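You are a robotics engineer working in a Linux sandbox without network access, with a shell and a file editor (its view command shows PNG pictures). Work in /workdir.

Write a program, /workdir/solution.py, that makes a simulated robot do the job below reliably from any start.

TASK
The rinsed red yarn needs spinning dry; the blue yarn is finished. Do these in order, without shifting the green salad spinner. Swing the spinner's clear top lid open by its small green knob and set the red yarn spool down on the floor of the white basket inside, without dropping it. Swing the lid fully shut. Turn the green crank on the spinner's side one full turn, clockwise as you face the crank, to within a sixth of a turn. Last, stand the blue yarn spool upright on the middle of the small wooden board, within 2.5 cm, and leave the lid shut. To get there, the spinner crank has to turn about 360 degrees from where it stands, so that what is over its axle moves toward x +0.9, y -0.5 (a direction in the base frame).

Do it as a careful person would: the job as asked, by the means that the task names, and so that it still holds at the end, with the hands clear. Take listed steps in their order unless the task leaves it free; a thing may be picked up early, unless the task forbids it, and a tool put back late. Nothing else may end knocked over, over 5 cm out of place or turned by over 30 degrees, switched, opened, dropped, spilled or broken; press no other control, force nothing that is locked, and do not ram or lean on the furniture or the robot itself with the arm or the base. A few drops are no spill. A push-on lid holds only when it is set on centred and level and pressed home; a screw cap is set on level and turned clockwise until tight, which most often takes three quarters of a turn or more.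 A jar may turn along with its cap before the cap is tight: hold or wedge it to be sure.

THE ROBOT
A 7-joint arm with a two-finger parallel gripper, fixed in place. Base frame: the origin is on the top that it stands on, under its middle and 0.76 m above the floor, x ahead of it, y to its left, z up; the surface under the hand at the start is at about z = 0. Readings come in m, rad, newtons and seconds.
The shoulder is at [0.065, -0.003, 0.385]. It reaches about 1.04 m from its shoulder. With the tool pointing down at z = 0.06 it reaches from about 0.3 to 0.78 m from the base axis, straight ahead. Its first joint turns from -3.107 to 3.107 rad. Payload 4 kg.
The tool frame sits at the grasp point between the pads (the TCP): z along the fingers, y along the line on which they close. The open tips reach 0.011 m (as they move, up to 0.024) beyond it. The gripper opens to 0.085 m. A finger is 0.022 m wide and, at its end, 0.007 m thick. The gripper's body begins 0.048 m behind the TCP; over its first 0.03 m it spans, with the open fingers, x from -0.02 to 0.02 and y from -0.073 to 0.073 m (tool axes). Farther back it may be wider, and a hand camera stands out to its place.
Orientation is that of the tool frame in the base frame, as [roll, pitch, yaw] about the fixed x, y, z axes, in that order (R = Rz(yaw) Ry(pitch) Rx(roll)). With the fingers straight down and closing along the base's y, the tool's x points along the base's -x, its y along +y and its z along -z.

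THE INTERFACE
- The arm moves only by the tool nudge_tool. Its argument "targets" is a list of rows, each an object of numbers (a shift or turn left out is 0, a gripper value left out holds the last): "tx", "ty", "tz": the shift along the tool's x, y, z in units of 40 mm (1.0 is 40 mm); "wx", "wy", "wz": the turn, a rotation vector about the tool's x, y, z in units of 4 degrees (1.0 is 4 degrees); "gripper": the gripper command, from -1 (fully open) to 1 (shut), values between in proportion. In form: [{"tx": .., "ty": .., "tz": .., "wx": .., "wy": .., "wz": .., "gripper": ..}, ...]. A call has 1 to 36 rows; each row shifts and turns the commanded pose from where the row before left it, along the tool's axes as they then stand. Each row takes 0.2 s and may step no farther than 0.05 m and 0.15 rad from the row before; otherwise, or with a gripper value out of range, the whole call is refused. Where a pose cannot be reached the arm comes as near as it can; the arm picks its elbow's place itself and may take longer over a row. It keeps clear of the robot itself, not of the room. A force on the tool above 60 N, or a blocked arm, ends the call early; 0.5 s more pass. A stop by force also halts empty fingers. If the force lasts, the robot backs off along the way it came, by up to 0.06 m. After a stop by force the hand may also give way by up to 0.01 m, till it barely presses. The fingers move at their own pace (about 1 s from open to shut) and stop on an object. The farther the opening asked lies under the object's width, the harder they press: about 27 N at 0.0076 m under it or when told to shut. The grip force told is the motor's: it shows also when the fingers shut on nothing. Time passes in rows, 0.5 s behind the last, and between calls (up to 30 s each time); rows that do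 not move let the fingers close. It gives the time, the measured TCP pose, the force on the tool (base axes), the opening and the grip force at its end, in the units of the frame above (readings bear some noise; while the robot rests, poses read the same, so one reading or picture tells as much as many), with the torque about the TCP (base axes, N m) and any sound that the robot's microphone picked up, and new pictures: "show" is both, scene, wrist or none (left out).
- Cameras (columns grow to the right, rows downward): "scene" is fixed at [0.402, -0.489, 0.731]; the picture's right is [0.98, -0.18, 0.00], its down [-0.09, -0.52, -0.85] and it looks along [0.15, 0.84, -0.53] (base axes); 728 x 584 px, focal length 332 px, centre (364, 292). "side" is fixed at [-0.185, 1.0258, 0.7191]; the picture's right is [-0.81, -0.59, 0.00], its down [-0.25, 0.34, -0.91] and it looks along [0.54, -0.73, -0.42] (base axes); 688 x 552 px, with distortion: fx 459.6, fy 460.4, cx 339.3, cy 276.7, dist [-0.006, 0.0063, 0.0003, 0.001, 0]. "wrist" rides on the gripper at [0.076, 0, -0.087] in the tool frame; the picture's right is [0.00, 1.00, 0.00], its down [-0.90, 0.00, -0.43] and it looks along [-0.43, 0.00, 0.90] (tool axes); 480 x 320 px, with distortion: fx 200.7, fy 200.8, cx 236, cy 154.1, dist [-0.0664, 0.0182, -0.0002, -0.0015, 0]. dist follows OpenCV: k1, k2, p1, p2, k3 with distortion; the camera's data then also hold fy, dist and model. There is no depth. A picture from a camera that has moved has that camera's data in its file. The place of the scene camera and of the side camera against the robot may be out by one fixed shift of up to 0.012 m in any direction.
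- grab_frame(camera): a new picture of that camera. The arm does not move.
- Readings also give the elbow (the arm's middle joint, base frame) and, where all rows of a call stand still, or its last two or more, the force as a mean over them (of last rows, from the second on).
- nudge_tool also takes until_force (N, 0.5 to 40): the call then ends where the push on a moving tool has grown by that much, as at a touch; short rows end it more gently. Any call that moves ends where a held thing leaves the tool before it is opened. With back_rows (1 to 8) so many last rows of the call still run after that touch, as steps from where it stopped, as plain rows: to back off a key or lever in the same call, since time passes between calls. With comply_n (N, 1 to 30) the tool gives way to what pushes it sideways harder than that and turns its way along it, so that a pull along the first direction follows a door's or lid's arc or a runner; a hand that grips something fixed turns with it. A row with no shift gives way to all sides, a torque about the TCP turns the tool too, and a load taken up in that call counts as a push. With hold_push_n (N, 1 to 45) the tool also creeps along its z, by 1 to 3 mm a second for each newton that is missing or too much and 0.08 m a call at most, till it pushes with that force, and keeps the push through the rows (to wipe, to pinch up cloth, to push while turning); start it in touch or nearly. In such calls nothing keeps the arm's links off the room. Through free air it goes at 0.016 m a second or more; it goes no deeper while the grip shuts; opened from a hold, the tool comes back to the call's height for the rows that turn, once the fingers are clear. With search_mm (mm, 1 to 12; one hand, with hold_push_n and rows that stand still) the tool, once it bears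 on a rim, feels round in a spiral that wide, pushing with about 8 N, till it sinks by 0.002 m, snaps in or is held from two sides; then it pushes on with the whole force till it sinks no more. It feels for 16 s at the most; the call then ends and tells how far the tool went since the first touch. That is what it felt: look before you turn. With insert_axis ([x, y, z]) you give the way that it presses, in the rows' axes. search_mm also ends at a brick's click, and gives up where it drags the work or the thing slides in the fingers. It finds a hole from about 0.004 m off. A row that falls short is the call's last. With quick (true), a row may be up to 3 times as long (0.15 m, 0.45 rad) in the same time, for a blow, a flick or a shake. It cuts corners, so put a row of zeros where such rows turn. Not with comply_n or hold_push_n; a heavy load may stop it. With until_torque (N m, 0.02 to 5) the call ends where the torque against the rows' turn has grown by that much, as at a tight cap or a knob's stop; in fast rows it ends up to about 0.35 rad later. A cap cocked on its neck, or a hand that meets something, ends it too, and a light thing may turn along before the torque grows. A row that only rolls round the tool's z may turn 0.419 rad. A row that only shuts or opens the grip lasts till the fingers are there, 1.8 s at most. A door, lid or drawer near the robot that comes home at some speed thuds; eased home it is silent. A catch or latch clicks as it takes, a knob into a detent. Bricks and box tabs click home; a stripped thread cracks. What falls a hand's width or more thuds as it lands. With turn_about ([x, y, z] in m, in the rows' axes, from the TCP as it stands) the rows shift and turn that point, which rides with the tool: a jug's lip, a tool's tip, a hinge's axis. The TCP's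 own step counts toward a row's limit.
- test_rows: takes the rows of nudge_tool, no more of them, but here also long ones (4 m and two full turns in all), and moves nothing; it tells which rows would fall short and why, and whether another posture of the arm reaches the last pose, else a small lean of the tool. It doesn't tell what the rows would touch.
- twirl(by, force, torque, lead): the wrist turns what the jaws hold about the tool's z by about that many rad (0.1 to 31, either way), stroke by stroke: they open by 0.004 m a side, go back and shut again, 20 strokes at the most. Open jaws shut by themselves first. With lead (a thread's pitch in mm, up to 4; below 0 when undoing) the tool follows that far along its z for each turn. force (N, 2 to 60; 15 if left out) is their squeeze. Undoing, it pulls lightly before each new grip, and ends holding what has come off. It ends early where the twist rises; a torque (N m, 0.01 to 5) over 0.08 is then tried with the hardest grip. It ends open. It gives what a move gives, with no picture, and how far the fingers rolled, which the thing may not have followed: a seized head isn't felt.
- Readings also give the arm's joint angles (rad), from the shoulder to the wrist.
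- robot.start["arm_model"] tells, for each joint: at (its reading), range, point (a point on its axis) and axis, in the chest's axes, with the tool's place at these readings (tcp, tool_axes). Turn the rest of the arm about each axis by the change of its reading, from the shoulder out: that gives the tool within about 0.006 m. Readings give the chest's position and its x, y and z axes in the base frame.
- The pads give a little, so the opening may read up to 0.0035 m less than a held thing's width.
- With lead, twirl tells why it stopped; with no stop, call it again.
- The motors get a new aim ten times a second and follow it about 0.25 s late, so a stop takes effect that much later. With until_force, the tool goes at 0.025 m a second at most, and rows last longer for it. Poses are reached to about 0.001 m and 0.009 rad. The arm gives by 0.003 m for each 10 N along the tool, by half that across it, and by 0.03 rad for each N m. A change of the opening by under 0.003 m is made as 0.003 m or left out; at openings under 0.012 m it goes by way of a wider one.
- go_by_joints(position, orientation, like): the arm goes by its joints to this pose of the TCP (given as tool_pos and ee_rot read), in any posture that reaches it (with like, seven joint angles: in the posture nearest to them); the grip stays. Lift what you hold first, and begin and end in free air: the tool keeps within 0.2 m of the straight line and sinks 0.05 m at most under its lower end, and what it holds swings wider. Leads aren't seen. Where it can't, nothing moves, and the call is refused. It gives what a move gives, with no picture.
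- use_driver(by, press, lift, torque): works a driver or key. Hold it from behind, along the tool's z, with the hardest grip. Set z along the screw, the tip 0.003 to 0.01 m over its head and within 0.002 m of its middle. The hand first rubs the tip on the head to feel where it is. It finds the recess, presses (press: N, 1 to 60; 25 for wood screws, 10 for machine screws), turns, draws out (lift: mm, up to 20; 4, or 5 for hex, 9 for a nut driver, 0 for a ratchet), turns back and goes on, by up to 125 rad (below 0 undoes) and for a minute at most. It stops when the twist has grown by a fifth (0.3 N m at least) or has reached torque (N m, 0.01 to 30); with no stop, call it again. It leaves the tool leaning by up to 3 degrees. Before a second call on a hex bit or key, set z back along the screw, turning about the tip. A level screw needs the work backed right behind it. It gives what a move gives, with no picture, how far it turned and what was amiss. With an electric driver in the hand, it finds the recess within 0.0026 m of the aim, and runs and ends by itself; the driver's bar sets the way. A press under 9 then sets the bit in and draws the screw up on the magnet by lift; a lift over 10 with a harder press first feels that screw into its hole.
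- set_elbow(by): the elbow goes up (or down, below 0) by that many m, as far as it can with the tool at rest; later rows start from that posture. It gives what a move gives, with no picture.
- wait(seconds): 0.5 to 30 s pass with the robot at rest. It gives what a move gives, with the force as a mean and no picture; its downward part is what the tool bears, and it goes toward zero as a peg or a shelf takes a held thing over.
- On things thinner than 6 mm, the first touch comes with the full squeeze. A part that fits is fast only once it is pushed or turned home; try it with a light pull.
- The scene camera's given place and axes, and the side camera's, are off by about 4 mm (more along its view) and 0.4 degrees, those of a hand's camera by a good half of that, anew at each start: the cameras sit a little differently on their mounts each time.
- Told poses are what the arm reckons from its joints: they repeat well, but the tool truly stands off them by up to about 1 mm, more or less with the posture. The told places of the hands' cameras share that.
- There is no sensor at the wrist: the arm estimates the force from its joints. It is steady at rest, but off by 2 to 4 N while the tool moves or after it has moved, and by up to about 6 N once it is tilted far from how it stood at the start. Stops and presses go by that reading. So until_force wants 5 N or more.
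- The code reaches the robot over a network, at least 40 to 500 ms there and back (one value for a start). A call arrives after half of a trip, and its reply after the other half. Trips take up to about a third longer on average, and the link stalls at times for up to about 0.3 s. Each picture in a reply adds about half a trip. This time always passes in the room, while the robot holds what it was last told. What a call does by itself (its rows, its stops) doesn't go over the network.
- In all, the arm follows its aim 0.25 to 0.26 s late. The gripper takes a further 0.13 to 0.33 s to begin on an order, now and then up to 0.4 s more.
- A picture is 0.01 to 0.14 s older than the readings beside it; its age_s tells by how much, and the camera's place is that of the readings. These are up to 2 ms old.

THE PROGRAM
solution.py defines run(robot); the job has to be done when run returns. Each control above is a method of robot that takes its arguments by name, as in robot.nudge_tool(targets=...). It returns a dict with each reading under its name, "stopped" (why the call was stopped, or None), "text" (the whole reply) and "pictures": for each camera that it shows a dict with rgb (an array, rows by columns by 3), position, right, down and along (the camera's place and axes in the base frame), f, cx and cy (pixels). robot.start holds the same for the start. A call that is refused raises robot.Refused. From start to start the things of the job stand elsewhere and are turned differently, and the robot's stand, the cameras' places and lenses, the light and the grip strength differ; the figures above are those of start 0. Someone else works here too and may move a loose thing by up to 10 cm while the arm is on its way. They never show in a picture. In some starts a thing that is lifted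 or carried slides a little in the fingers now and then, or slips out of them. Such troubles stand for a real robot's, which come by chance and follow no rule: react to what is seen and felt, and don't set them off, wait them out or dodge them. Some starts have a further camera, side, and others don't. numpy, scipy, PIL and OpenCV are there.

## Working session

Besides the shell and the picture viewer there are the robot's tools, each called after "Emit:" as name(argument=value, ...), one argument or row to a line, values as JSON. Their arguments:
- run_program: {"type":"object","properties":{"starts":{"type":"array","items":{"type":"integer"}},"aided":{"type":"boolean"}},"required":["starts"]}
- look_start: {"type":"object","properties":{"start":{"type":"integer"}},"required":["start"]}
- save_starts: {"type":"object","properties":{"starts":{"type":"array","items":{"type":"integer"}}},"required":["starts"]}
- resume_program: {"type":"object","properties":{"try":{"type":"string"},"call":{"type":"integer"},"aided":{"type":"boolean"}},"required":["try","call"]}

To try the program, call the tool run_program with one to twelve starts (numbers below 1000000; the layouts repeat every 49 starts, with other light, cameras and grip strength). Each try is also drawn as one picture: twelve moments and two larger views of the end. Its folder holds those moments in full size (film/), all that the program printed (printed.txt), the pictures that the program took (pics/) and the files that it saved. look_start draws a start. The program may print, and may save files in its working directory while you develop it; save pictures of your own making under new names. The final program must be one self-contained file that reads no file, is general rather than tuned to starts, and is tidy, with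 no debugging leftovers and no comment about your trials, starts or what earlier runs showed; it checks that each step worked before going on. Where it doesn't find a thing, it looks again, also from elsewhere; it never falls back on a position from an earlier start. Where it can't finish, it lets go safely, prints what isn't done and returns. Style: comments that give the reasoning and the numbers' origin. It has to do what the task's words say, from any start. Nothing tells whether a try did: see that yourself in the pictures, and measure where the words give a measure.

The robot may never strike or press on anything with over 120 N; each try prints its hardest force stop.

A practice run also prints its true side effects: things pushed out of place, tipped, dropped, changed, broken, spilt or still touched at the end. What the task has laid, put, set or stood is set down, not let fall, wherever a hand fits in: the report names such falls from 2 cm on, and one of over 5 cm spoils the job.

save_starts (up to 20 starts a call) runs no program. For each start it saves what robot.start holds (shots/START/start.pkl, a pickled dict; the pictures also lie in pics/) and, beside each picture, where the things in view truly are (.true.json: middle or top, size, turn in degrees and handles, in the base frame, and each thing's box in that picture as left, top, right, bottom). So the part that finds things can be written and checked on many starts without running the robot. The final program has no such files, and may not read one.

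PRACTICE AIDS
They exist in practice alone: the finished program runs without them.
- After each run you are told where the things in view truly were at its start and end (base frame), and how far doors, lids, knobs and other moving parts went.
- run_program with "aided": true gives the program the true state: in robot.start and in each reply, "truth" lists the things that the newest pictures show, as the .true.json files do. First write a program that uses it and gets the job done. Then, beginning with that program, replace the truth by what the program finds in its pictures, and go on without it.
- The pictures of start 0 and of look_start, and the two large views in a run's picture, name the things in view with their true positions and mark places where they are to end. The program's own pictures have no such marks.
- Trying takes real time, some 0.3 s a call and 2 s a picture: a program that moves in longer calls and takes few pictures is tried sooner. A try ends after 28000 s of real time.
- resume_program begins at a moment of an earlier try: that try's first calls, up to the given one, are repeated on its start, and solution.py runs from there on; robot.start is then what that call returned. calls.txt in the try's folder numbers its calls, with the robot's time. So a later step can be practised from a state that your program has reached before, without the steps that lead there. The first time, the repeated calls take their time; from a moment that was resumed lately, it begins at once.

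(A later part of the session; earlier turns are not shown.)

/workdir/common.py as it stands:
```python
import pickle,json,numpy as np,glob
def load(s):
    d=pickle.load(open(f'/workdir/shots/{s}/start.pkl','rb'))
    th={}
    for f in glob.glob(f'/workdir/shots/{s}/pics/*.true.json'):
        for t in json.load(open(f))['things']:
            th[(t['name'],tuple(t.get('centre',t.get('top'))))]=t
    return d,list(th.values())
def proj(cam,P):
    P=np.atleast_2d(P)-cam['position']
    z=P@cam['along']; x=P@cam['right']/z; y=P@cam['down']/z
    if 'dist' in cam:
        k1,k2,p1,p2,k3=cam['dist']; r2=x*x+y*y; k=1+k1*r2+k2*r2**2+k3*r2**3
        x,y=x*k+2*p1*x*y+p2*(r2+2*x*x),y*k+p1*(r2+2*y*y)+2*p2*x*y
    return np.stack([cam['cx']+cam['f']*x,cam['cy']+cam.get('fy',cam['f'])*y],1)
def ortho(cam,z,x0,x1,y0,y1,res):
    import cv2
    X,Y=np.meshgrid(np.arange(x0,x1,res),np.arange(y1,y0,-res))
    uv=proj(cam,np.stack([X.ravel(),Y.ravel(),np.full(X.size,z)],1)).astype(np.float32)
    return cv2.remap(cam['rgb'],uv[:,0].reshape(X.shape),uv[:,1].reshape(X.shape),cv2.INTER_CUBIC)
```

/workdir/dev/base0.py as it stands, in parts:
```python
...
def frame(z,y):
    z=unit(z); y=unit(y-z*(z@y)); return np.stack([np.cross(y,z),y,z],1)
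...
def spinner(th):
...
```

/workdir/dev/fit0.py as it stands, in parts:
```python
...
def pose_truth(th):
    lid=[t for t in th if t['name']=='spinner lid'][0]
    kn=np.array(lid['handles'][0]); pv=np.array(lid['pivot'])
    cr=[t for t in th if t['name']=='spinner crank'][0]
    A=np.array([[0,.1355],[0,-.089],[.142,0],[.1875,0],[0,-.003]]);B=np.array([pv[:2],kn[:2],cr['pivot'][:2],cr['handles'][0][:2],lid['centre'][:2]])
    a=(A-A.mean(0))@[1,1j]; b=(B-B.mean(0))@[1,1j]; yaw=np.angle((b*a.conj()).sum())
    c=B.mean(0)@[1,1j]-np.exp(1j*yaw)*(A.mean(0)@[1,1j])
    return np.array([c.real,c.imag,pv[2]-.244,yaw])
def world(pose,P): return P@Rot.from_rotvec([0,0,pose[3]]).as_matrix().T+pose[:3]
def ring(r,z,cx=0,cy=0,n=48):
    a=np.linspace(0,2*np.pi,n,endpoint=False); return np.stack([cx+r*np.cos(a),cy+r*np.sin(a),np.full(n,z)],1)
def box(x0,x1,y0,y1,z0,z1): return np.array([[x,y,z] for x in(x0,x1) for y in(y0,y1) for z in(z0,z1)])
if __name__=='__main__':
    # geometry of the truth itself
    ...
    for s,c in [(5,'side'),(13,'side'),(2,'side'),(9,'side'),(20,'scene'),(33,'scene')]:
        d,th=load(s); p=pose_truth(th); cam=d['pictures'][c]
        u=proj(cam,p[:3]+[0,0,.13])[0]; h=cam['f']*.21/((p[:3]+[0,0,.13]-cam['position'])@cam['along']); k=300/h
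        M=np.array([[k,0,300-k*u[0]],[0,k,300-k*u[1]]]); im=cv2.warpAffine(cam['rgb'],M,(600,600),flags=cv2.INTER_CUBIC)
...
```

View /workdir/pics/a.png

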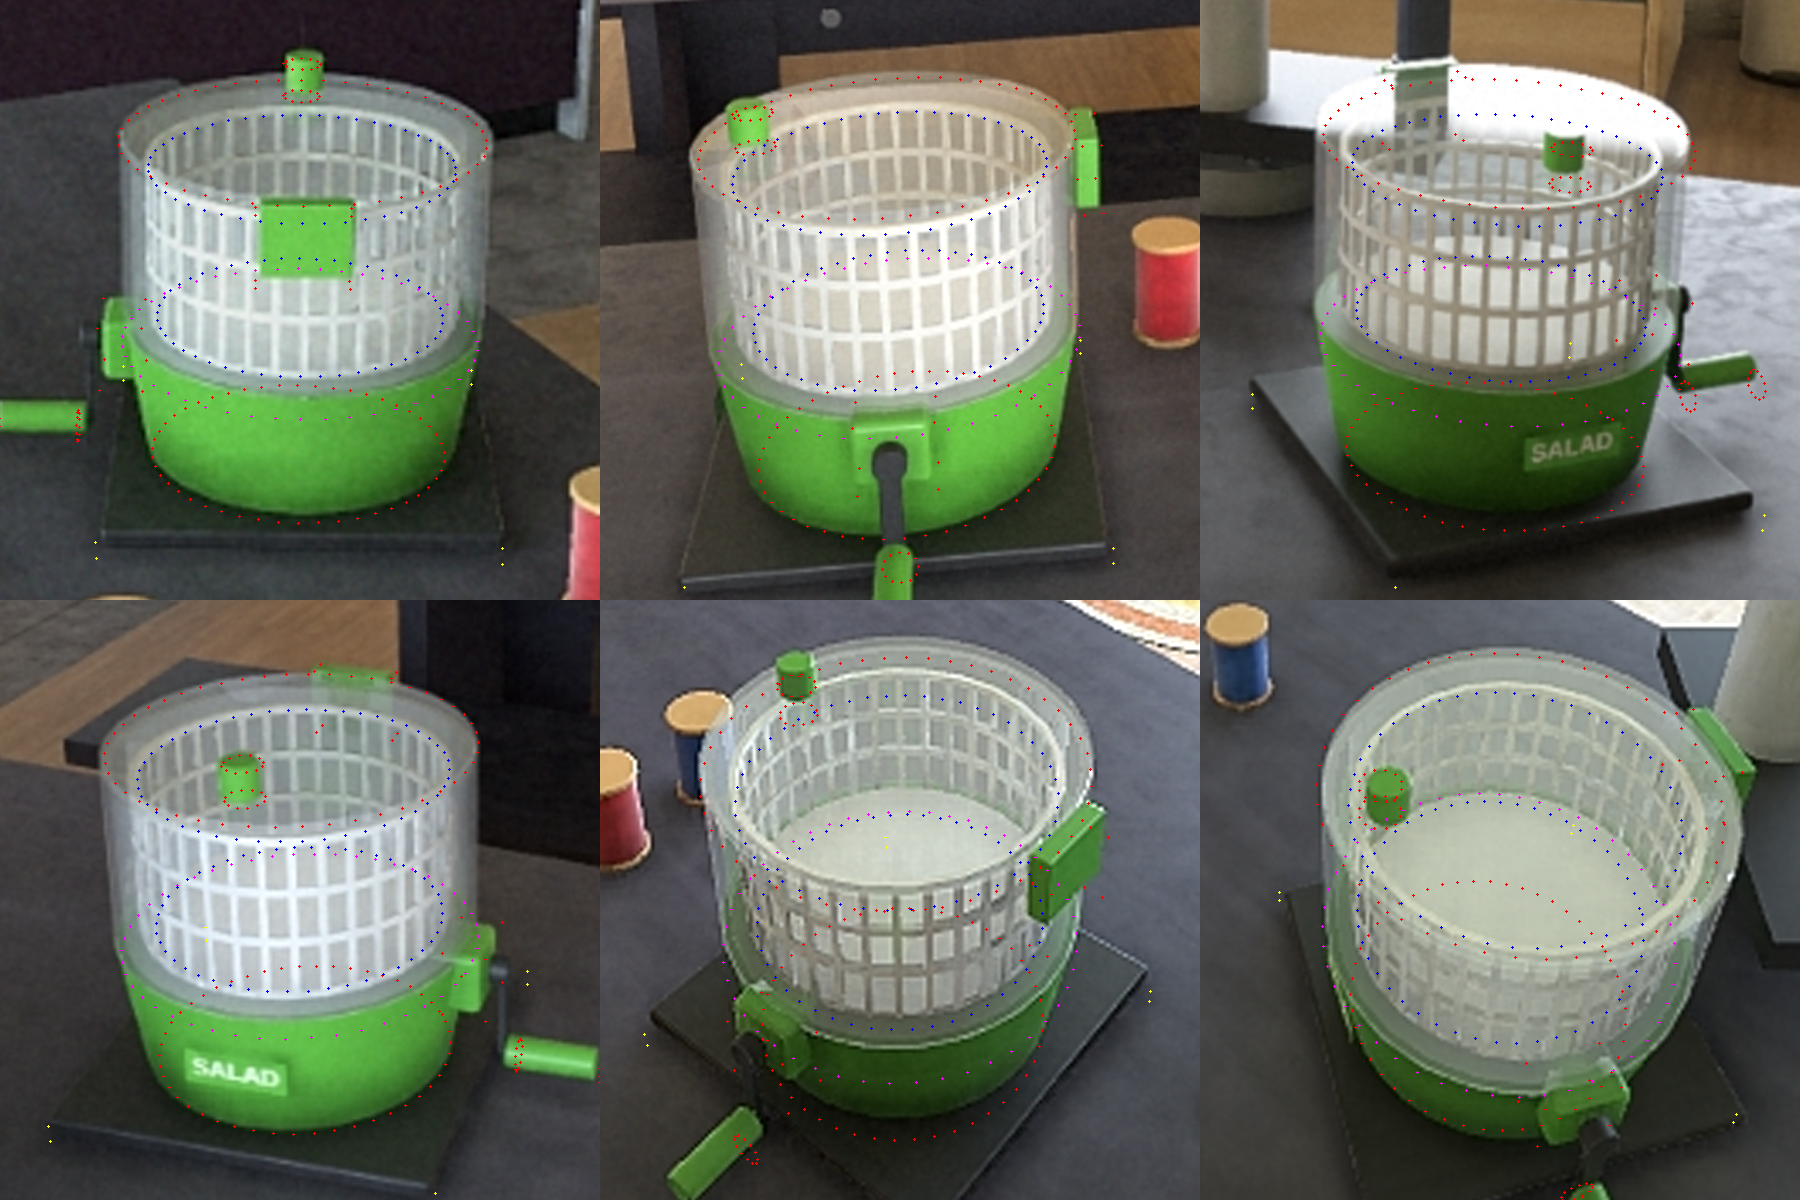

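```bash
cd /workdir; cat > dev/fit1.py <<'E'
from fit0 import *
def green(c):
    r=c['rgb'].astype(np.float32); return cv2.GaussianBlur(r[...,1]-(r[...,0]+r[...,2])/2,(0,0),.6)
names='kr kz1 hx hy0 hy1 hz0 hz1 gx0 gx1 gy gz0 gz1 cr cx0 cx1 br0 bz0 br1 bz1'.split()
d0=np.array([.013,.274,.03,.128,.141,.205,.25,.115,.14,.025,.07,.118,.011,.158,.218,.105,.012,.125,.105])
def parts(d):
    D=dict(zip(names,d))
    return [np.vstack([ring(D['kr'],.25,0,-.0895,24),ring(D['kr'],D['kz1'],0,-.0895,24)]),
      box(-D['hx'],D['hx'],D['hy0'],D['hy1'],D['hz0'],D['hz1']),
      box(D['gx0'],D['gx1'],-D['gy'],D['gy'],D['gz0'],D['gz1']),
      np.vstack([ring(D['cr'],x,0,.029,24)[:,[2,0,1]] for x in (D['cx0'],D['cx1'])]),
      np.vstack([ring(D['br0'],D['bz0']),ring(D['br1'],D['bz1'])])]
def cproj(cam,P,e):
    c=dict(cam); A=np.array([cam['right'],cam['down'],cam['along']])
    c['position']=cam['position']+e[:3]@A
    A=Rot.from_rotvec(e[3:]).as_matrix().T@A; c['right'],c['down'],c['along']=A
    return proj(c,P)
def edges(cam,V,e,reach):
    uv=cproj(cam,V,e); h=cv2.convexHull(uv.astype(np.float32),returnPoints=False)[:,0]
    i,j=h,np.roll(h,-1); L=np.linalg.norm(uv[j]-uv[i],axis=1); cs=np.r_[0,np.cumsum(L)]
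    s=np.linspace(0,cs[-1],int(np.clip(cs[-1]/3,12,60)),endpoint=False); k=np.searchsorted(cs,s,'right')-1; t=((s-cs[k])/L[k])[:,None]
    i,j=i[k],j[k]; p=uv[i]*(1-t)+uv[j]*t; d=(uv[j]-uv[i])/L[k][:,None]; n=np.stack([d[:,1],-d[:,0]],1)
    o=np.arange(-reach-2,reach+2.01,.5); q=p[:,None]+o[None,:,None]*n[:,None]
    f=map_coordinates(cam['g'],[q[...,1],q[...,0]],order=1,cval=np.nan)
    drop=f[:,2:-6]+f[:,3:-5]-f[:,5:-3]-f[:,6:-2]
    ok=np.isfinite(f).all(1); drop=np.nan_to_num(drop)
    b=drop.argmax(1); ok&=(b>0)&(b<drop.shape[1]-1); b=np.clip(b,1,drop.shape[1]-2); r=np.arange(len(b))
    l,m,rr=drop[r,b-1],drop[r,b],drop[r,b+1]; sub=np.clip(.5*(l-rr)/np.minimum(l-2*m+rr,-1e-6),-1,1)
    ins,out=f[r,b],f[r,b+8]
    ok&=(ins>22)&(out<.45*ins)
    pe=p+n*(o[4]+.5*(b+sub))[:,None]
    return i[ok],j[ok],t[ok],n[ok],pe[ok]
def resid(cam,Vs,e,E):
    out=[]
    for V,(i,j,t,n,pe) in zip(Vs,E):
        if len(i)==0: continue
        uv=cproj(cam,V,e); out.append(((uv[i]*(1-t)+uv[j]*t-pe)*n).sum(1))
    return np.concatenate(out) if out else np.zeros(0)
if __name__=='__main__':
    items=[]
    for s in range(36):
        d,th=load(s); p=pose_truth(th)
        for k,c in d['pictures'].items():
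            if k=='wrist': continue
            c['g']=green(c); items.append([c,p,np.zeros(6),s,k])
    dims=d0.copy(); sg=np.array([.01,.01,.01,.007,.007,.007])
    for it,reach in enumerate([8,5,3,2,2,2]):
        H=np.eye(len(dims))/.01**2; g=(d0-dims)/.01**2; rs=[]
        for I in items:
            c,p,e=I[:3]; Vs=[world(p,v) for v in parts(dims)]
            E=[edges(c,V,e,reach) for V in Vs]
            r=least_squares(lambda e:np.r_[resid(c,Vs,e,E)/.5,e/sg],e,loss='cauchy',x_scale=sg); I[2]=e=r.x
            r0=resid(c,Vs,e,E); rs.append(r0); w=1/(1+(r0/.5)**2)/.25
            Jd=np.stack([(resid(c,[world(p,v) for v in parts(dims+1e-5*np.eye(len(dims))[k])],e,E)-r0)/1e-5 for k in range(len(dims))],1)
            Je=np.stack([(resid(c,Vs,e+1e-5*np.eye(6)[k],E)-r0)/1e-5 for k in range(6)],1)
            Hee=Je.T@(w[:,None]*Je)+np.diag(1/sg**2); Hde=Jd.T@(w[:,None]*Je)
            H+=Jd.T@(w[:,None]*Jd)-Hde@np.linalg.solve(Hee,Hde.T); g-=Jd.T@(w*r0)
        if it>=1: dims=dims+np.linalg.solve(H,g)
        print(np.median(abs(np.concatenate(rs))),dict(zip(names,np.round(dims,4).tolist())))
    print(np.round(np.mean([I[2] for I in items],0),4),np.round(np.std([I[2] for I in items],0),4))
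    np.save('/workdir/dev/dims.npy',dims)
E
cd dev; time python3 fit1.py
```

```text
0.36117814986935026 {'kr': 0.013, 'kz1': 0.274, 'hx': 0.03, 'hy0': 0.128, 'hy1': 0.141, 'hz0': 0.205, 'hz1': 0.25, 'gx0': 0.115, 'gx1': 0.14, 'gy': 0.025, 'gz0': 0.07, 'gz1': 0.118, 'cr': 0.011, 'cx0': 0.158, 'cx1': 0.218, 'br0': 0.105, 'bz0': 0.012, 'br1': 0.125, 'bz1': 0.105}
0.3155612734418947 {'kr': 0.0125, 'kz1': 0.273, 'hx': 0.0292, 'hy0': 0.1275, 'hy1': 0.1409, 'hz0': 0.2027, 'hz1': 0.2493, 'gx0': 0.116, 'gx1': 0.1391, 'gy': 0.0239, 'gz0': 0.0717, 'gz1': 0.1128, 'cr': 0.0108, 'cx0': 0.1562, 'cx1': 0.2168, 'br0': 0.1082, 'bz0': 0.014, 'br1': 0.126, 'bz1': 0.1049}
0.16198872299405742 {'kr': 0.0124, 'kz1': 0.2727, 'hx': 0.0291, 'hy0': 0.1271, 'hy1': 0.1405, 'hz0': 0.2018, 'hz1': 0.249, 'gx0': 0.1176, 'gx1': 0.1388, 'gy': 0.0239, 'gz0': 0.0721, 'gz1': 0.1123, 'cr': 0.0108, 'cx0': 0.1553, 'cx1': 0.2164, 'br0': 0.1091, 'bz0': 0.0144, 'br1': 0.1263, 'bz1': 0.1056}
0.13885520064055076 {'kr': 0.0124, 'kz1': 0.2726, 'hx': 0.0291, 'hy0': 0.1267, 'hy1': 0.1403, 'hz0': 0.2015, 'hz1': 0.2489, 'gx0': 0.1187, 'gx1': 0.1387, 'gy': 0.024, 'gz0': 0.0723, 'gz1': 0.112, 'cr': 0.0107, 'cx0': 0.1548, 'cx1': 0.2162, 'br0': 0.1094, 'bz0': 0.0145, 'br1': 0.1264, 'bz1': 0.106}
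0.13674905552125174 {'kr': 0.0124, 'kz1': 0.2726, 'hx': 0.0291, 'hy0': 0.1266, 'hy1': 0.1402, 'hz0': 0.2014, 'hz1': 0.2488, 'gx0': 0.1194, 'gx1': 0.1386, 'gy': 0.0241, 'gz0': 0.0724, 'gz1': 0.1118, 'cr': 0.0107, 'cx0': 0.1546, 'cx1': 0.2161, 'br0': 0.1094, 'bz0': 0.0146, 'br1': 0.1264, 'bz1': 0.1062}
0.13627114818990152 {'kr': 0.0124, 'kz1': 0.2726, 'hx': 0.0291, 'hy0': 0.1265, 'hy1': 0.1401, 'hz0': 0.2013, 'hz1': 0.2488, 'gx0': 0.12, 'gx1': 0.1386, 'gy': 0.0241, 'gz0': 0.0725, 'gz1': 0.1118, 'cr': 0.0107, 'cx0': 0.1545, 'cx1': 0.216, 'br0': 0.1094, 'bz0': 0.0146, 'br1': 0.1264, 'bz1': 0.1063}
[ 0.0021  0.0061  0.0056 -0.0024 -0.0008 -0.0005] [0.0046 0.0042 0.0063 0.0045 0.0031 0.0036]
real	0m9.437s
user	0m9.346s
sys	0m0.259s
```

```bash
cd /workdir; python3 - <<'E'
from common import *
from PIL import Image
import cv2
ims=[]
for s,c in [(2,'side'),(3,'side'),(7,'side'),(16,'side')]:
    d,th=load(s); cam=d['pictures'][c]; p=np.array(d['tool_pos'])
    u=proj(cam,p+[0,0,.08])[0]; h=cam['f']*.13/((p+[0,0,.08]-cam['position'])@cam['along']); k=225/h
    M=np.array([[k,0,225-k*u[0]],[0,k,225-k*u[1]]]); im=cv2.warpAffine(cam['rgb'],M,(450,450),flags=cv2.INTER_CUBIC); im=(255*(im/255.)**.5).astype(np.uint8)
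    for y in np.arange(-.08,.081,.02):
        for z in np.arange(0,.21,.02):
            q=proj(cam,p+[.05,y,z])[0]@M[:,:2].T+M[:,2]; cv2.circle(im,(int(q[0]),int(q[1])),1,(255,0,0) if abs(y)<1e-6 or abs(z-.1)<1e-6 else (0,255,255),-1)
    ims.append(im)
for s,c,i in [(8,'wrist',0),(6,'wrist',0),(18,'side',0),(5,'side',0)]:
    d,th=load(s); cam=d['pictures'][c]
    sp=[t for t in th if t['name']=='yarn spool']; p=np.array(min(sp,key=lambda t:np.linalg.norm(t['centre']-cam['position']))['centre'])
    u=proj(cam,p)[0]; h=cam['f']*.07/((p-cam['position'])@cam['along']); k=225/h
    M=np.array([[k,0,225-k*u[0]],[0,k,225-k*u[1]]]); im=cv2.warpAffine(cam['rgb'],M,(450,450),flags=cv2.INTER_CUBIC)
    a=np.linspace(0,6.28,30)
    for z in (-.045,.045):
        for q in proj(cam,p+np.stack([.03*np.cos(a),.03*np.sin(a),0*a+z],1))@M[:,:2].T+M[:,2]: cv2.circle(im,(int(q[0]),int(q[1])),1,(0,255,255),-1)
    ims.append(im)
Image.fromarray(np.vstack([np.hstack(ims[:4]),np.hstack(ims[4:])])).save('pics/a.png')
E
```

```text
(no output)
```

View /workdir/pics/a.png

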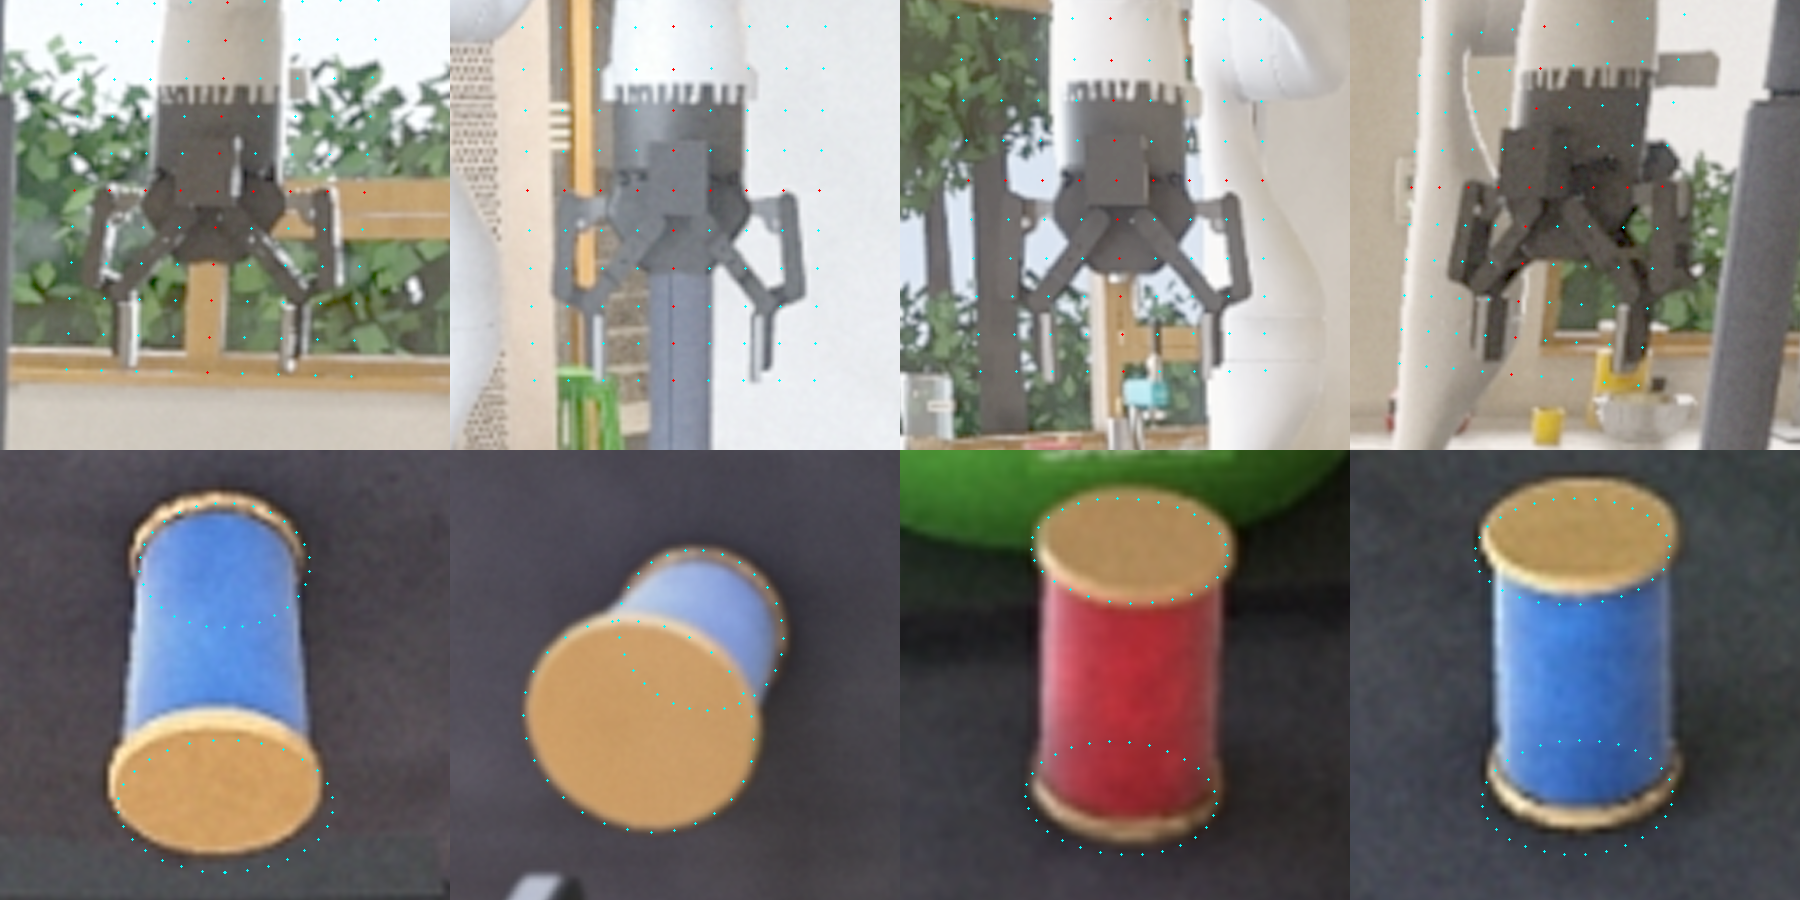

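```bash
mkdir -p /workdir/src; cd /workdir/src; cat > p1_head.py <<'E'
"""Salad spinner job: open the lid, load the red spool, shut, crank once, shelve the blue spool.

The things are found by fitting their known shapes to outlines in the pictures.  The spinner
slides under a push of 2 to 4 N, which is less than the arm can feel, so every motion is planned
against a model of the arm and of the table, and each step is checked before the next begins.
Lengths are in m and angles in rad.
"""
import itertools

import cv2
import numpy as np
from scipy.ndimage import map_coordinates
from scipy.optimize import least_squares
from scipy.sparse import coo_matrix
from scipy.sparse.csgraph import dijkstra
from scipy.spatial.transform import Rotation

X, Y, Z = np.eye(3)
DEG = np.pi / 180

# The spinner in its own frame: origin on the table under its axis, x towards the crank, y towards
# the hinge.  Sizes are those of its outlines in the pictures.
WALL_RADIUS, RIM_HEIGHT, LID_TOP = 0.128, 0.243, 0.250
BASKET_RADIUS, BASKET_FLOOR = 0.098, 0.119
HINGE = np.array([0.0, 0.1355, 0.244])
KNOB_Y, KNOB_RADIUS, KNOB_TOP = -0.0895, 0.013, 0.274
AXLE = np.array([0.0, 0.0, 0.094])
CRANK_ARM, HANDLE_RADIUS, HANDLE_X = 0.065, 0.011, (0.155, 0.217)
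# Lid and crank both turn about the spinner's -x: the lid opens, the crank goes clockwise.
TURN_AXIS = -X
SPOOL_RADIUS, SPOOL_HEIGHT, YARN_RADIUS, FLANGE = 0.030, 0.090, 0.027, 0.006
BOARD_HALF, BOARD_TOP = (0.090, 0.055), 0.012
FULL_OPENING = 0.085


class Unfinished(Exception):
    """A step cannot be done; the message says why."""


# ----------------------------------------------------------------------------------- geometry

def norm(v):
    return np.sqrt(np.einsum("...i,...i", v, v))


def wrap(angle):
    return (angle + np.pi) % (2 * np.pi) - np.pi


def turn(axis, angle):
    """Rotation matrices about a unit axis, for one angle or an array of them."""
    cross = np.cross(np.eye(3), axis)
    angle = np.asarray(angle, float)[..., None, None]
    return np.eye(3) + np.sin(angle) * cross + (1 - np.cos(angle)) * (cross @ cross)


def apply(rotation, vector):
    return (rotation @ np.asarray(vector, float)[..., None])[..., 0]


def place(pose, points):
    """Points of a thing that stands at pose = (x, y, z, yaw), in the base frame."""
    return points @ turn(Z, pose[3]).T + pose[:3]


def on_lid(points, angle):
    return HINGE + apply(turn(TURN_AXIS, angle), points - HINGE)


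def on_crank(x, angle):
    """The point of the handle's axis at x, with the crank turned from hanging down."""
    return AXLE + x * X + apply(turn(TURN_AXIS, angle), -CRANK_ARM * Z)


def grid(*axes):
    return [a.ravel() for a in np.meshgrid(*axes, indexing="ij")]


def ring(radius, z, count=24):
    angle = np.linspace(0, 2 * np.pi, count, endpoint=False)
    return np.stack([radius * np.cos(angle), radius * np.sin(angle), np.full(count, z)], 1)


def cylinder(radius, bottom, top):
    return np.vstack([ring(radius, bottom), ring(radius, top)])


def box(xs, ys, zs):
    return np.array(list(itertools.product(xs, ys, zs)), float)


def outside(*excess):
    """Signed distance from a box or cylinder, given how far a point exceeds each of its bounds."""
    deepest = np.maximum.reduce(excess)
    return np.where(deepest < 0, deepest, np.sqrt(sum(np.maximum(e, 0) ** 2 for e in excess)))


def past(value, low, high):
    return np.maximum(low - value, value - high)


def from_box(p, *spans):
    return outside(*(past(p[..., i], *span) for i, span in enumerate(spans)))


def from_upright(p, x, y, radius, bottom, top):
    return outside(np.hypot(p[..., 0] - x, p[..., 1] - y) - radius, past(p[..., 2], bottom, top))


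# Fingers straight down, closing along y, camera towards -x.
DOWN = np.diag([-1.0, 1.0, -1.0])
E
cat > p2_plan.py <<'E'


# ------------------------------------------------------------------- model of the arm and table

def finger_tip(opening):
    """How far the tips reach past the TCP: they swing on links 0.0575 long as they close."""
    return 0.011 + np.sqrt(0.0575 ** 2 - (0.037 - (FULL_OPENING - opening) / 2) ** 2) - 0.044


def finger_spheres(opening, side):
    """Spheres (x, y, z, radius) in the tool frame that cover one finger; the pad's come first."""
    face, tip = opening / 2, finger_tip(opening)
    inner, outer = np.array([face + 0.007, tip - 0.044]), np.array([face + 0.026, tip - 0.051])
    root, knuckle = np.array([0.013, -0.078]), np.array([0.060, -0.080])
    pad = [(x, face + 0.0065, tip - back, 0.0065) for back in (0.006, 0.018, 0.031)
           for x in (-0.005, 0.005)]
    links = [(x, y, z, 0.009) for y, z in (inner, outer, (inner + root) / 2, (outer + knuckle) / 2,
                                           knuckle) for x in (-0.011, 0.011)]
    return np.array(pad + links) * [1, side, 1, 1]


PALM = np.array([(0, y, -0.068, 0.020) for y in (-0.01, 0.01)]
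                + [(0, y, -0.090, 0.021) for y in (-0.025, 0.025)]
                + [(x, 0, -0.115, 0.015) for x in (-0.025, 0.025)])
WRIST = np.array([(0, 0, z, 0.043) for z in (-0.14, -0.175, -0.21, -0.25)]
                 + [(0, 0, -0.31, 0.058)]
                 + [(-0.046, 0, z, 0.019) for z in (-0.096, -0.118)]             # box on the back
                 + [(0.085, 0, -0.104, 0.025), (0.052, 0, -0.122, 0.012)]        # camera, stalk
                 + [(0.070, y, -0.163, 0.023) for y in (-0.028, 0, 0.028)])      # sensor housing
PAD_SPHERES = 12
CAMERA = np.array([0.076, 0.0, -0.087])


def hand_spheres(opening):
    left, right = finger_spheres(opening, 1), finger_spheres(opening, -1)
    return np.vstack([left[:6], right[:6], left[6:], right[6:], PALM, WRIST])


class Spool:
    """A spool by its middle and its axis, in the base frame or, while held, in the tool frame."""

    def __init__(self, middle, axis=Z):
        self.middle, self.axis = np.asarray(middle, float), np.asarray(axis, float)

    def moved(self, position, rotation):
        return Spool(position + rotation @ self.middle, rotation @ self.axis)

    def points(self, local):
        across = np.cross(self.axis, X if abs(self.axis[0]) < 0.7 else Y)
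        across /= norm(across)
        return self.middle + local @ np.array([across, np.cross(self.axis, across), self.axis])

    def spheres(self):
        rims = [ring(SPOOL_RADIUS - 0.006, z, 8) for z in (-0.039, 0.0, 0.039)]
        return np.column_stack([self.points(np.vstack(rims)), np.full(24, 0.007)])

    def distance(self, p):
        along = (p - self.middle) @ self.axis
        radial = norm(p - self.middle - along[..., None] * self.axis)
        return outside(radial - SPOOL_RADIUS, abs(along) - SPOOL_HEIGHT / 2)

    @property
    def upright(self):
        return abs(self.axis[2]) > np.cos(20 * DEG)


class Arm:
    """The arm with its elbow on top (joint 3 at zero), which is where its controller keeps it."""

    # Joints 1, 2, 4, 5, 6, 7.  The limits lie inside the real ones, to allow for the elbow's
    # sway and to keep off the stretched elbow and the straight wrist, where joints race.
    LOW = np.array([-2.6, -1.0, 0.22, -2.8, 0.15, -2.92])
    HIGH = np.array([2.6, 2.1, 2.50, 2.8, 2.01, 2.92])

    def __init__(self, start):
        model = start["arm_model"]
        point = np.array(model["point"])
        self.shoulder = np.array([*point[0, :2], point[1, 2]]) + start["chest position"]
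        self.upper, self.fore = norm(point[3] - point[1]), norm(point[5] - point[3])
        self.hand = norm(model["tcp"] - point[5])

    def joints(self, position, rotation):
        """Joint angles for tool poses; out of reach gives a stretched elbow, past its limit."""
        wrist = position - self.hand * rotation[..., 2] - self.shoulder
        q1 = np.arctan2(wrist[..., 1], wrist[..., 0])
        bend = (norm(wrist) ** 2 - self.upper ** 2 - self.fore ** 2) / (2 * self.upper * self.fore)
        q4 = np.arccos(np.clip(bend, -1, 1))
        q2 = (np.arctan2(norm(wrist[..., :2]), wrist[..., 2])
              - np.arctan2(self.fore * np.sin(q4), self.upper + self.fore * np.cos(q4)))
        rest = turn(Y, -q2 - q4) @ turn(Z, -q1) @ rotation
        q5 = -np.arctan2(rest[..., 1, 2], rest[..., 0, 2])
        q6 = np.arccos(np.clip(rest[..., 2, 2], -1, 1))
        q7 = np.arctan2(rest[..., 2, 1], rest[..., 2, 0])
        return np.stack([q1, q2, q4, q5, q6, q7], -1)

    def links(self, q):
        """Elbow, wrist, TCP and tool axes for joint angles."""
        q1, q2, q4, q5, q6, q7 = np.moveaxis(q, -1, 0)
        upper = turn(Z, q1) @ turn(Y, q2)
        fore = upper @ turn(Y, q4)
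        rotation = fore @ turn(Z, -q5) @ turn(Y, q6) @ turn(Z, np.pi - q7)
        elbow = self.shoulder + self.upper * upper[..., 2]
        wrist = elbow + self.fore * fore[..., 2]
        return elbow, wrist, wrist + self.hand * rotation[..., 2], rotation


class World:
    """What is known to stand on the table, and what it costs the arm to come near it."""

    def __init__(self, arm):
        self.arm = arm
        self.spinner = None         # x, y, table height, yaw
        self.lid = self.crank = 0.0
        self.spools = {}
        self.board = None           # x, y, table height, yaw

    @property
    def table(self):
        return self.spinner[2]

    def spinner_distances(self, points, lid, crank):
        p = (points - self.spinner[:3]) @ turn(Z, self.spinner[3])
        lid_p = (p - HINGE) @ turn(TURN_AXIS, lid) + HINGE
        crank_p = (p - AXLE) @ turn(TURN_AXIS, crank)
        hollow = from_upright(p, 0, 0, BASKET_RADIUS, BASKET_FLOOR, 1.0)
        handle_axis = np.hypot(crank_p[..., 1], crank_p[..., 2] + CRANK_ARM)
        return {
            "bowl": np.maximum(from_upright(p, 0, 0, WALL_RADIUS, 0, RIM_HEIGHT), -hollow),
            "mat": from_box(p, (-0.135, 0.135), (-0.135, 0.135), (0, 0.012)),
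            "hinge": from_box(p, (-0.03, 0.03), (0.12, 0.141), (0.2, LID_TOP)),
            "gear": from_box(p, (0.11, 0.141), (-0.025, 0.025), (0.072, 0.114)),
            "crank": from_box(crank_p, (0.14, 0.154), (-0.012, 0.012), (-0.075, 0.012)),
            "handle": outside(handle_axis - HANDLE_RADIUS, past(p[..., 0], *HANDLE_X)),
            "lid": from_upright(lid_p, 0, 0, WALL_RADIUS, RIM_HEIGHT, LID_TOP),
            "knob": from_upright(lid_p, 0, KNOB_Y, KNOB_RADIUS, LID_TOP, KNOB_TOP)}

    def distances(self, points, lid=None, crank=None):
        found = self.spinner_distances(points, self.lid if lid is None else lid,
                                       self.crank if crank is None else crank)
        found["table"] = points[..., 2] - self.table
        found.update({name: spool.distance(points) for name, spool in self.spools.items()})
        if self.board is not None:
            p = (points - self.board[:3]) @ turn(Z, self.board[3])
            found["board"] = from_box(p, *((-h, h) for h in BOARD_HALF), (0, BOARD_TOP))
        return found

    def cost(self, q, opening=FULL_OPENING, held=None, touch=(), skip=(), lid=None, crank=None,
             berth=0.007):
        """Cost of postures q (N x 6): it grows near things and joint limits, and is inf past them.

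        The pads and a held spool may reach the things named in touch; those in skip are left out.
        """
        elbow, wrist, position, rotation = self.arm.links(q)
        hand = hand_spheres(opening)
        if held is not None:
            hand = np.vstack([held.spheres(), hand])
        may_touch = PAD_SPHERES + (0 if held is None else 24)
        shoulder = self.arm.shoulder
        links = [elbow + s * (wrist - elbow) for s in (0.8, 0.6, 0.4, 0.2, 0.0)]
        links += [elbow + s * (shoulder - elbow) for s in (0.2, 0.4, 0.6)]
        points = np.concatenate([position[:, None] + hand[:, :3] @ rotation.transpose(0, 2, 1),
                                 np.stack(links, 1)], 1)
        # The links are 0.045 in radius; the rest is for the sway of the elbow.
        radii = np.r_[hand[:, 3], [0.055, 0.06, 0.065, 0.07, 0.075, 0.07, 0.06, 0.055]]
        found = self.distances(points, lid, crank)
        # The robot's own plate, mast and column, placed from the shoulder as the pictures show.
        p = points - shoulder
        found["plate"] = from_box(p, (-0.15, 0.062), (-0.14, 0.22), (-0.32, -0.283))
        found["mast"] = from_upright(p[:, :-3], -0.11, 0.165, 0.04, -0.3, 0.8)
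        found["column"] = from_upright(p[:, :len(hand)], 0, 0, 0.07, -0.4, 0.07)
        gaps = []
        for name, distance in found.items():
            if name not in skip:
                gap = distance - radii[:distance.shape[1]]
                gaps.append(gap[:, may_touch if name in touch else 0:].min(1))
        gaps = np.array(gaps).T
        slack = np.minimum(q - self.arm.LOW, self.arm.HIGH - q)
        # A wrist near the first joint's axis would whirl the whole arm round.
        slack = np.column_stack([slack, 5 * (norm(wrist[:, :2] - shoulder[:2]) - 0.09)])
        cost = np.exp(-np.maximum(gaps, 0) / berth).sum(1) + np.exp(-np.abs(slack) / 0.1).sum(1)
        return np.where((gaps.min(1) > 0) & (slack.min(1) > 0), cost, np.inf)

    def way_costs(self, position, rotation, **options):
        """Cost of each pose along ways (ways x steps); a way that needs a joint jump costs inf."""
        q = self.arm.joints(position, rotation)
        cost = np.full(q.shape[:2], np.inf)
        good = ((q > self.arm.LOW) & (q < self.arm.HIGH)).all((1, 2))
        good &= (abs(np.diff(q, axis=1)) < 1.0).all((1, 2))
        for step in range(q.shape[1]):
            if good.any():
                now = {k: v[step] if isinstance(v, np.ndarray) else v for k, v in options.items()}
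                cost[good, step] = self.cost(q[good, step], **now)
                good &= np.isfinite(cost[:, step])
        return cost
E
cat > /workdir/dev/t_plan0.py <<'E'
import sys,time; sys.path.insert(0,'/workdir'); sys.path.insert(0,'/workdir/dev')
from common import load
from fit0 import pose_truth
exec(open('/workdir/src/p1_head.py').read()+open('/workdir/src/p2_plan.py').read())
np.set_printoptions(precision=3,suppress=True,linewidth=200)
def world_of(s):
    d,th=load(s); w=World(Arm(d)); w.spinner=pose_truth(th)
    sp=[t for t in th if t['name']=='yarn spool']
    from common import proj
    def redness(t):
        r=0
        for c in d['pictures'].values():
            u=proj(c,t['centre'])[0].astype(int)
            if 0<=u[0]<c['rgb'].shape[1] and 0<=u[1]<c['rgb'].shape[0]: px=c['rgb'][u[1],u[0]].astype(float); r+=px[0]-px[1]
        return r
    sp.sort(key=redness); w.spools={'blue':Spool(sp[0]['centre']),'red':Spool(sp[1]['centre'])}
    b=[t for t in th if t['name']=='breakfast board'][0]; w.board=np.r_[b['centre'][:2],w.table,(b['yaw']+90)*DEG]
    return d,w
if __name__=='__main__':
  for s in range(36):
    d,w=world_of(s); t0=time.time()
    R=Rotation.from_euler('xyz',d['ee_rot']).as_matrix(); q=w.arm.joints(np.array(d['tool_pos']),R)
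    assert np.allclose(w.arm.links(q)[2],d['tool_pos'],atol=1e-6) and np.allclose(w.arm.links(q)[3],R,atol=1e-6)
    S=turn(Z,w.spinner[3])
    psi,f0,f1=grid(np.arange(-180,180,15)*DEG,np.arange(-75,76,15)*DEG,np.arange(-90,91,10)*DEG)
    th=np.linspace(0,92,9)*DEG; u=np.linspace(0,1,9)
    phi=f0[:,None]+(f1-f0)[:,None]*u
    Rt=S@turn(TURN_AXIS,th)@turn(Z,psi)[:,None]@DOWN@turn(Y,phi)
    P=place(w.spinner,on_lid(np.array([0,KNOB_Y,.268]),th))-.013*Rt[...,2]
    c=w.way_costs(P,Rt,opening=.026,touch=('lid',),skip=('knob',),lid=th,crank=0.)
    tot=c.max(1)+.15*abs(f1-f0)+.05*(f0**2+f1**2); k=tot.argmin()
    del w.spools['red']
    t1=time.time()
    res=[]
    for flip in (0,np.pi):
        T,A,B=grid(np.arange(0,361,20)*DEG,np.arange(-40,71,10)*DEG,np.arange(-90,91,10)*DEG)
        Rt=S@turn(TURN_AXIS,B)@turn(Y,A)@turn(Z,np.pi+flip)@DOWN
        P=place(w.spinner,on_crank(.195,T))-.007*Rt[...,2]
        qq=w.arm.joints(P,Rt); cc=w.cost(qq,opening=.036,skip=('handle',),crank=T).reshape(19,12,19)
        pair=np.maximum(cc[:,:,1:],cc[:,:,:-1]).reshape(19,-1)
        res.append((pair.min(1).max(),(pair<1.5).sum(1).min(),pair.min(1).argmax()*20))
    print(s,'lid',np.isfinite(tot).sum(),'%.2f'%c[k].max(),np.round(np.array([psi[k],f0[k],f1[k]])/DEG),'%.1fs'%(t1-t0),'crank',np.array(res).ravel(),'%.1fs'%(time.time()-t1), q-np.delete(d['joint angles'],2) if s<3 else '')
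E
cd /workdir/dev; python3 t_plan0.py
```

```text
0 lid 38 0.65 [-15.  45.  80.] 0.1s crank [ 0.345 28.     0.     0.464 18.     0.   ] 0.3s [-0.067  0.002 -0.003  0.01   0.    -0.016]
1 lid 934 0.15 [ 0.  0. 10.] 0.2s crank [ 0.667 12.     0.     0.947  3.     0.   ] 0.2s [-0.05   0.002 -0.003  0.008  0.001 -0.013]
2 lid 298 0.15 [105.   0. -50.] 0.1s crank [  0.371  22.    360.      0.426  11.      0.   ] 0.2s [ 0.092 -0.003  0.004 -0.016  0.     0.013]
3 lid 202 0.30 [ 60. -30. -60.] 0.1s crank [ 0.345 28.     0.     0.529 18.     0.   ] 0.2s 
4 lid 588 0.18 [-15. -15. -20.] 0.1s crank [  0.345  29.    360.      0.336  22.      0.   ] 0.2s 
5 lid 634 0.18 [-30.  15.  20.] 0.2s crank [  1.005   4.      0.      1.491   1.    360.   ] 0.2s 
6 lid 35 0.23 [150.  45.  50.] 0.0s crank [inf  0.  0. inf  0.  0.] 0.2s 
7 lid 428 0.22 [-150.   30.   30.] 0.1s crank [  0.611   6.    360.        inf   0.      0.   ] 0.2s 
8 lid 10 0.33 [30. 60. 60.] 0.0s crank [  0.377  24.      0.      0.377  24.    360.   ] 0.2s 
9 lid 29 0.71 [-150.   15.   80.] 0.0s crank [ 0.385 23.     0.     0.445  7.     0.   ] 0.2s 
10 lid 212 0.18 [-150.   15.   50.] 0.1s crank [inf  0.  0. inf  0.  0.] 0.2s 
11 lid 133 0.30 [-135.   15.   70.] 0.1s crank [  0.389  16.      0.      0.695   2.    360.   ] 0.2s 
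12 lid 271 0.20 [-150.   15.   50.] 0.1s crank [  0.601   8.    360.        inf   0.      0.   ] 0.2s 
13 lid 368 0.20 [-60. -15. -10.] 0.1s crank [ 0.345 26.     0.     0.314 22.     0.   ] 0.2s 
14 lid 117 0.20 [30. 30. 40.] 0.1s crank [ 0.661 14.     0.     0.687 10.     0.   ] 0.2s 
15 lid 393 0.18 [ 75. -15. -20.] 0.2s crank [ 0.347 24.     0.     0.622 17.     0.   ] 0.2s 
16 lid 458 0.19 [ 30. -15. -20.] 0.1s crank [ 0.345 30.     0.     0.378 20.     0.   ] 0.2s 
17 lid 706 0.20 [-120.   30.   30.] 0.2s crank [  0.39   16.    360.      1.312   1.      0.   ] 0.2s 
18 lid 807 0.15 [135.   0. -10.] 0.2s crank [  0.392  10.    360.      1.484   1.      0.   ] 0.2s 
19 lid 329 0.15 [-165.    0.   50.] 0.1s crank [0.539 9.    0.      inf 0.    0.   ] 0.2s 
20 lid 786 0.18 [120. -15. -20.] 0.2s crank [ 0.389 14.     0.     1.193  3.     0.   ] 0.2s 
21 lid 933 0.15 [-180.    0.   10.] 0.2s crank [0.641 3.    0.      inf 0.    0.   ] 0.2s 
22 lid 614 0.20 [-120.   30.   30.] 0.2s crank [ 0.416 11.     0.     1.834  0.     0.   ] 0.2s 
23 lid 442 0.21 [ 75. -30. -40.] 0.1s crank [ inf   0. 280.  inf   0.   0.] 0.2s 
24 lid 813 0.15 [ 0.  0. 10.] 0.2s crank [  0.437  19.      0.      0.586  11.    340.   ] 0.2s 
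25 lid 185 0.20 [45. 30. 30.] 0.1s crank [ 0.345 25.     0.     0.349 21.     0.   ] 0.2s 
26 lid 446 0.18 [30. 15. 10.] 0.1s crank [  0.364  20.      0.      0.541  13.    360.   ] 0.2s 
27 lid 126 0.19 [105. -15. -60.] 0.1s crank [  0.362  27.    360.      0.405  11.      0.   ] 0.2s 
28 lid 64 0.42 [-165.   30.   70.] 0.1s crank [ 0.392 11.     0.     1.617  0.     0.   ] 0.2s 
29 lid 13 0.77 [-15.  45.  80.] 0.0s crank [ 0.345 29.     0.     0.417 22.     0.   ] 0.2s 
30 lid 554 0.21 [-105.   30.   40.] 0.2s crank [ 0.391 15.     0.     1.285  1.     0.   ] 0.2s 
31 lid 0 inf [-180.  -75.  -90.] 0.0s crank [  0.347  29.    360.      0.373  18.    360.   ] 0.2s 
32 lid 508 0.18 [ 75. -15. -30.] 0.2s crank [ inf   0. 260.  inf   0. 260.] 0.2s 
33 lid 15 0.68 [ 90. -45. -80.] 0.1s crank [  0.353  29.    360.      0.556  12.      0.   ] 0.2s 
34 lid 647 0.20 [-120.   30.   30.] 0.2s crank [ 0.406 11.     0.     2.029  0.     0.   ] 0.2s 
35 lid 202 0.23 [ 45. -30. -50.] 0.1s crank [  0.345  30.    360.      0.424  20.      0.   ] 0.2s 
```

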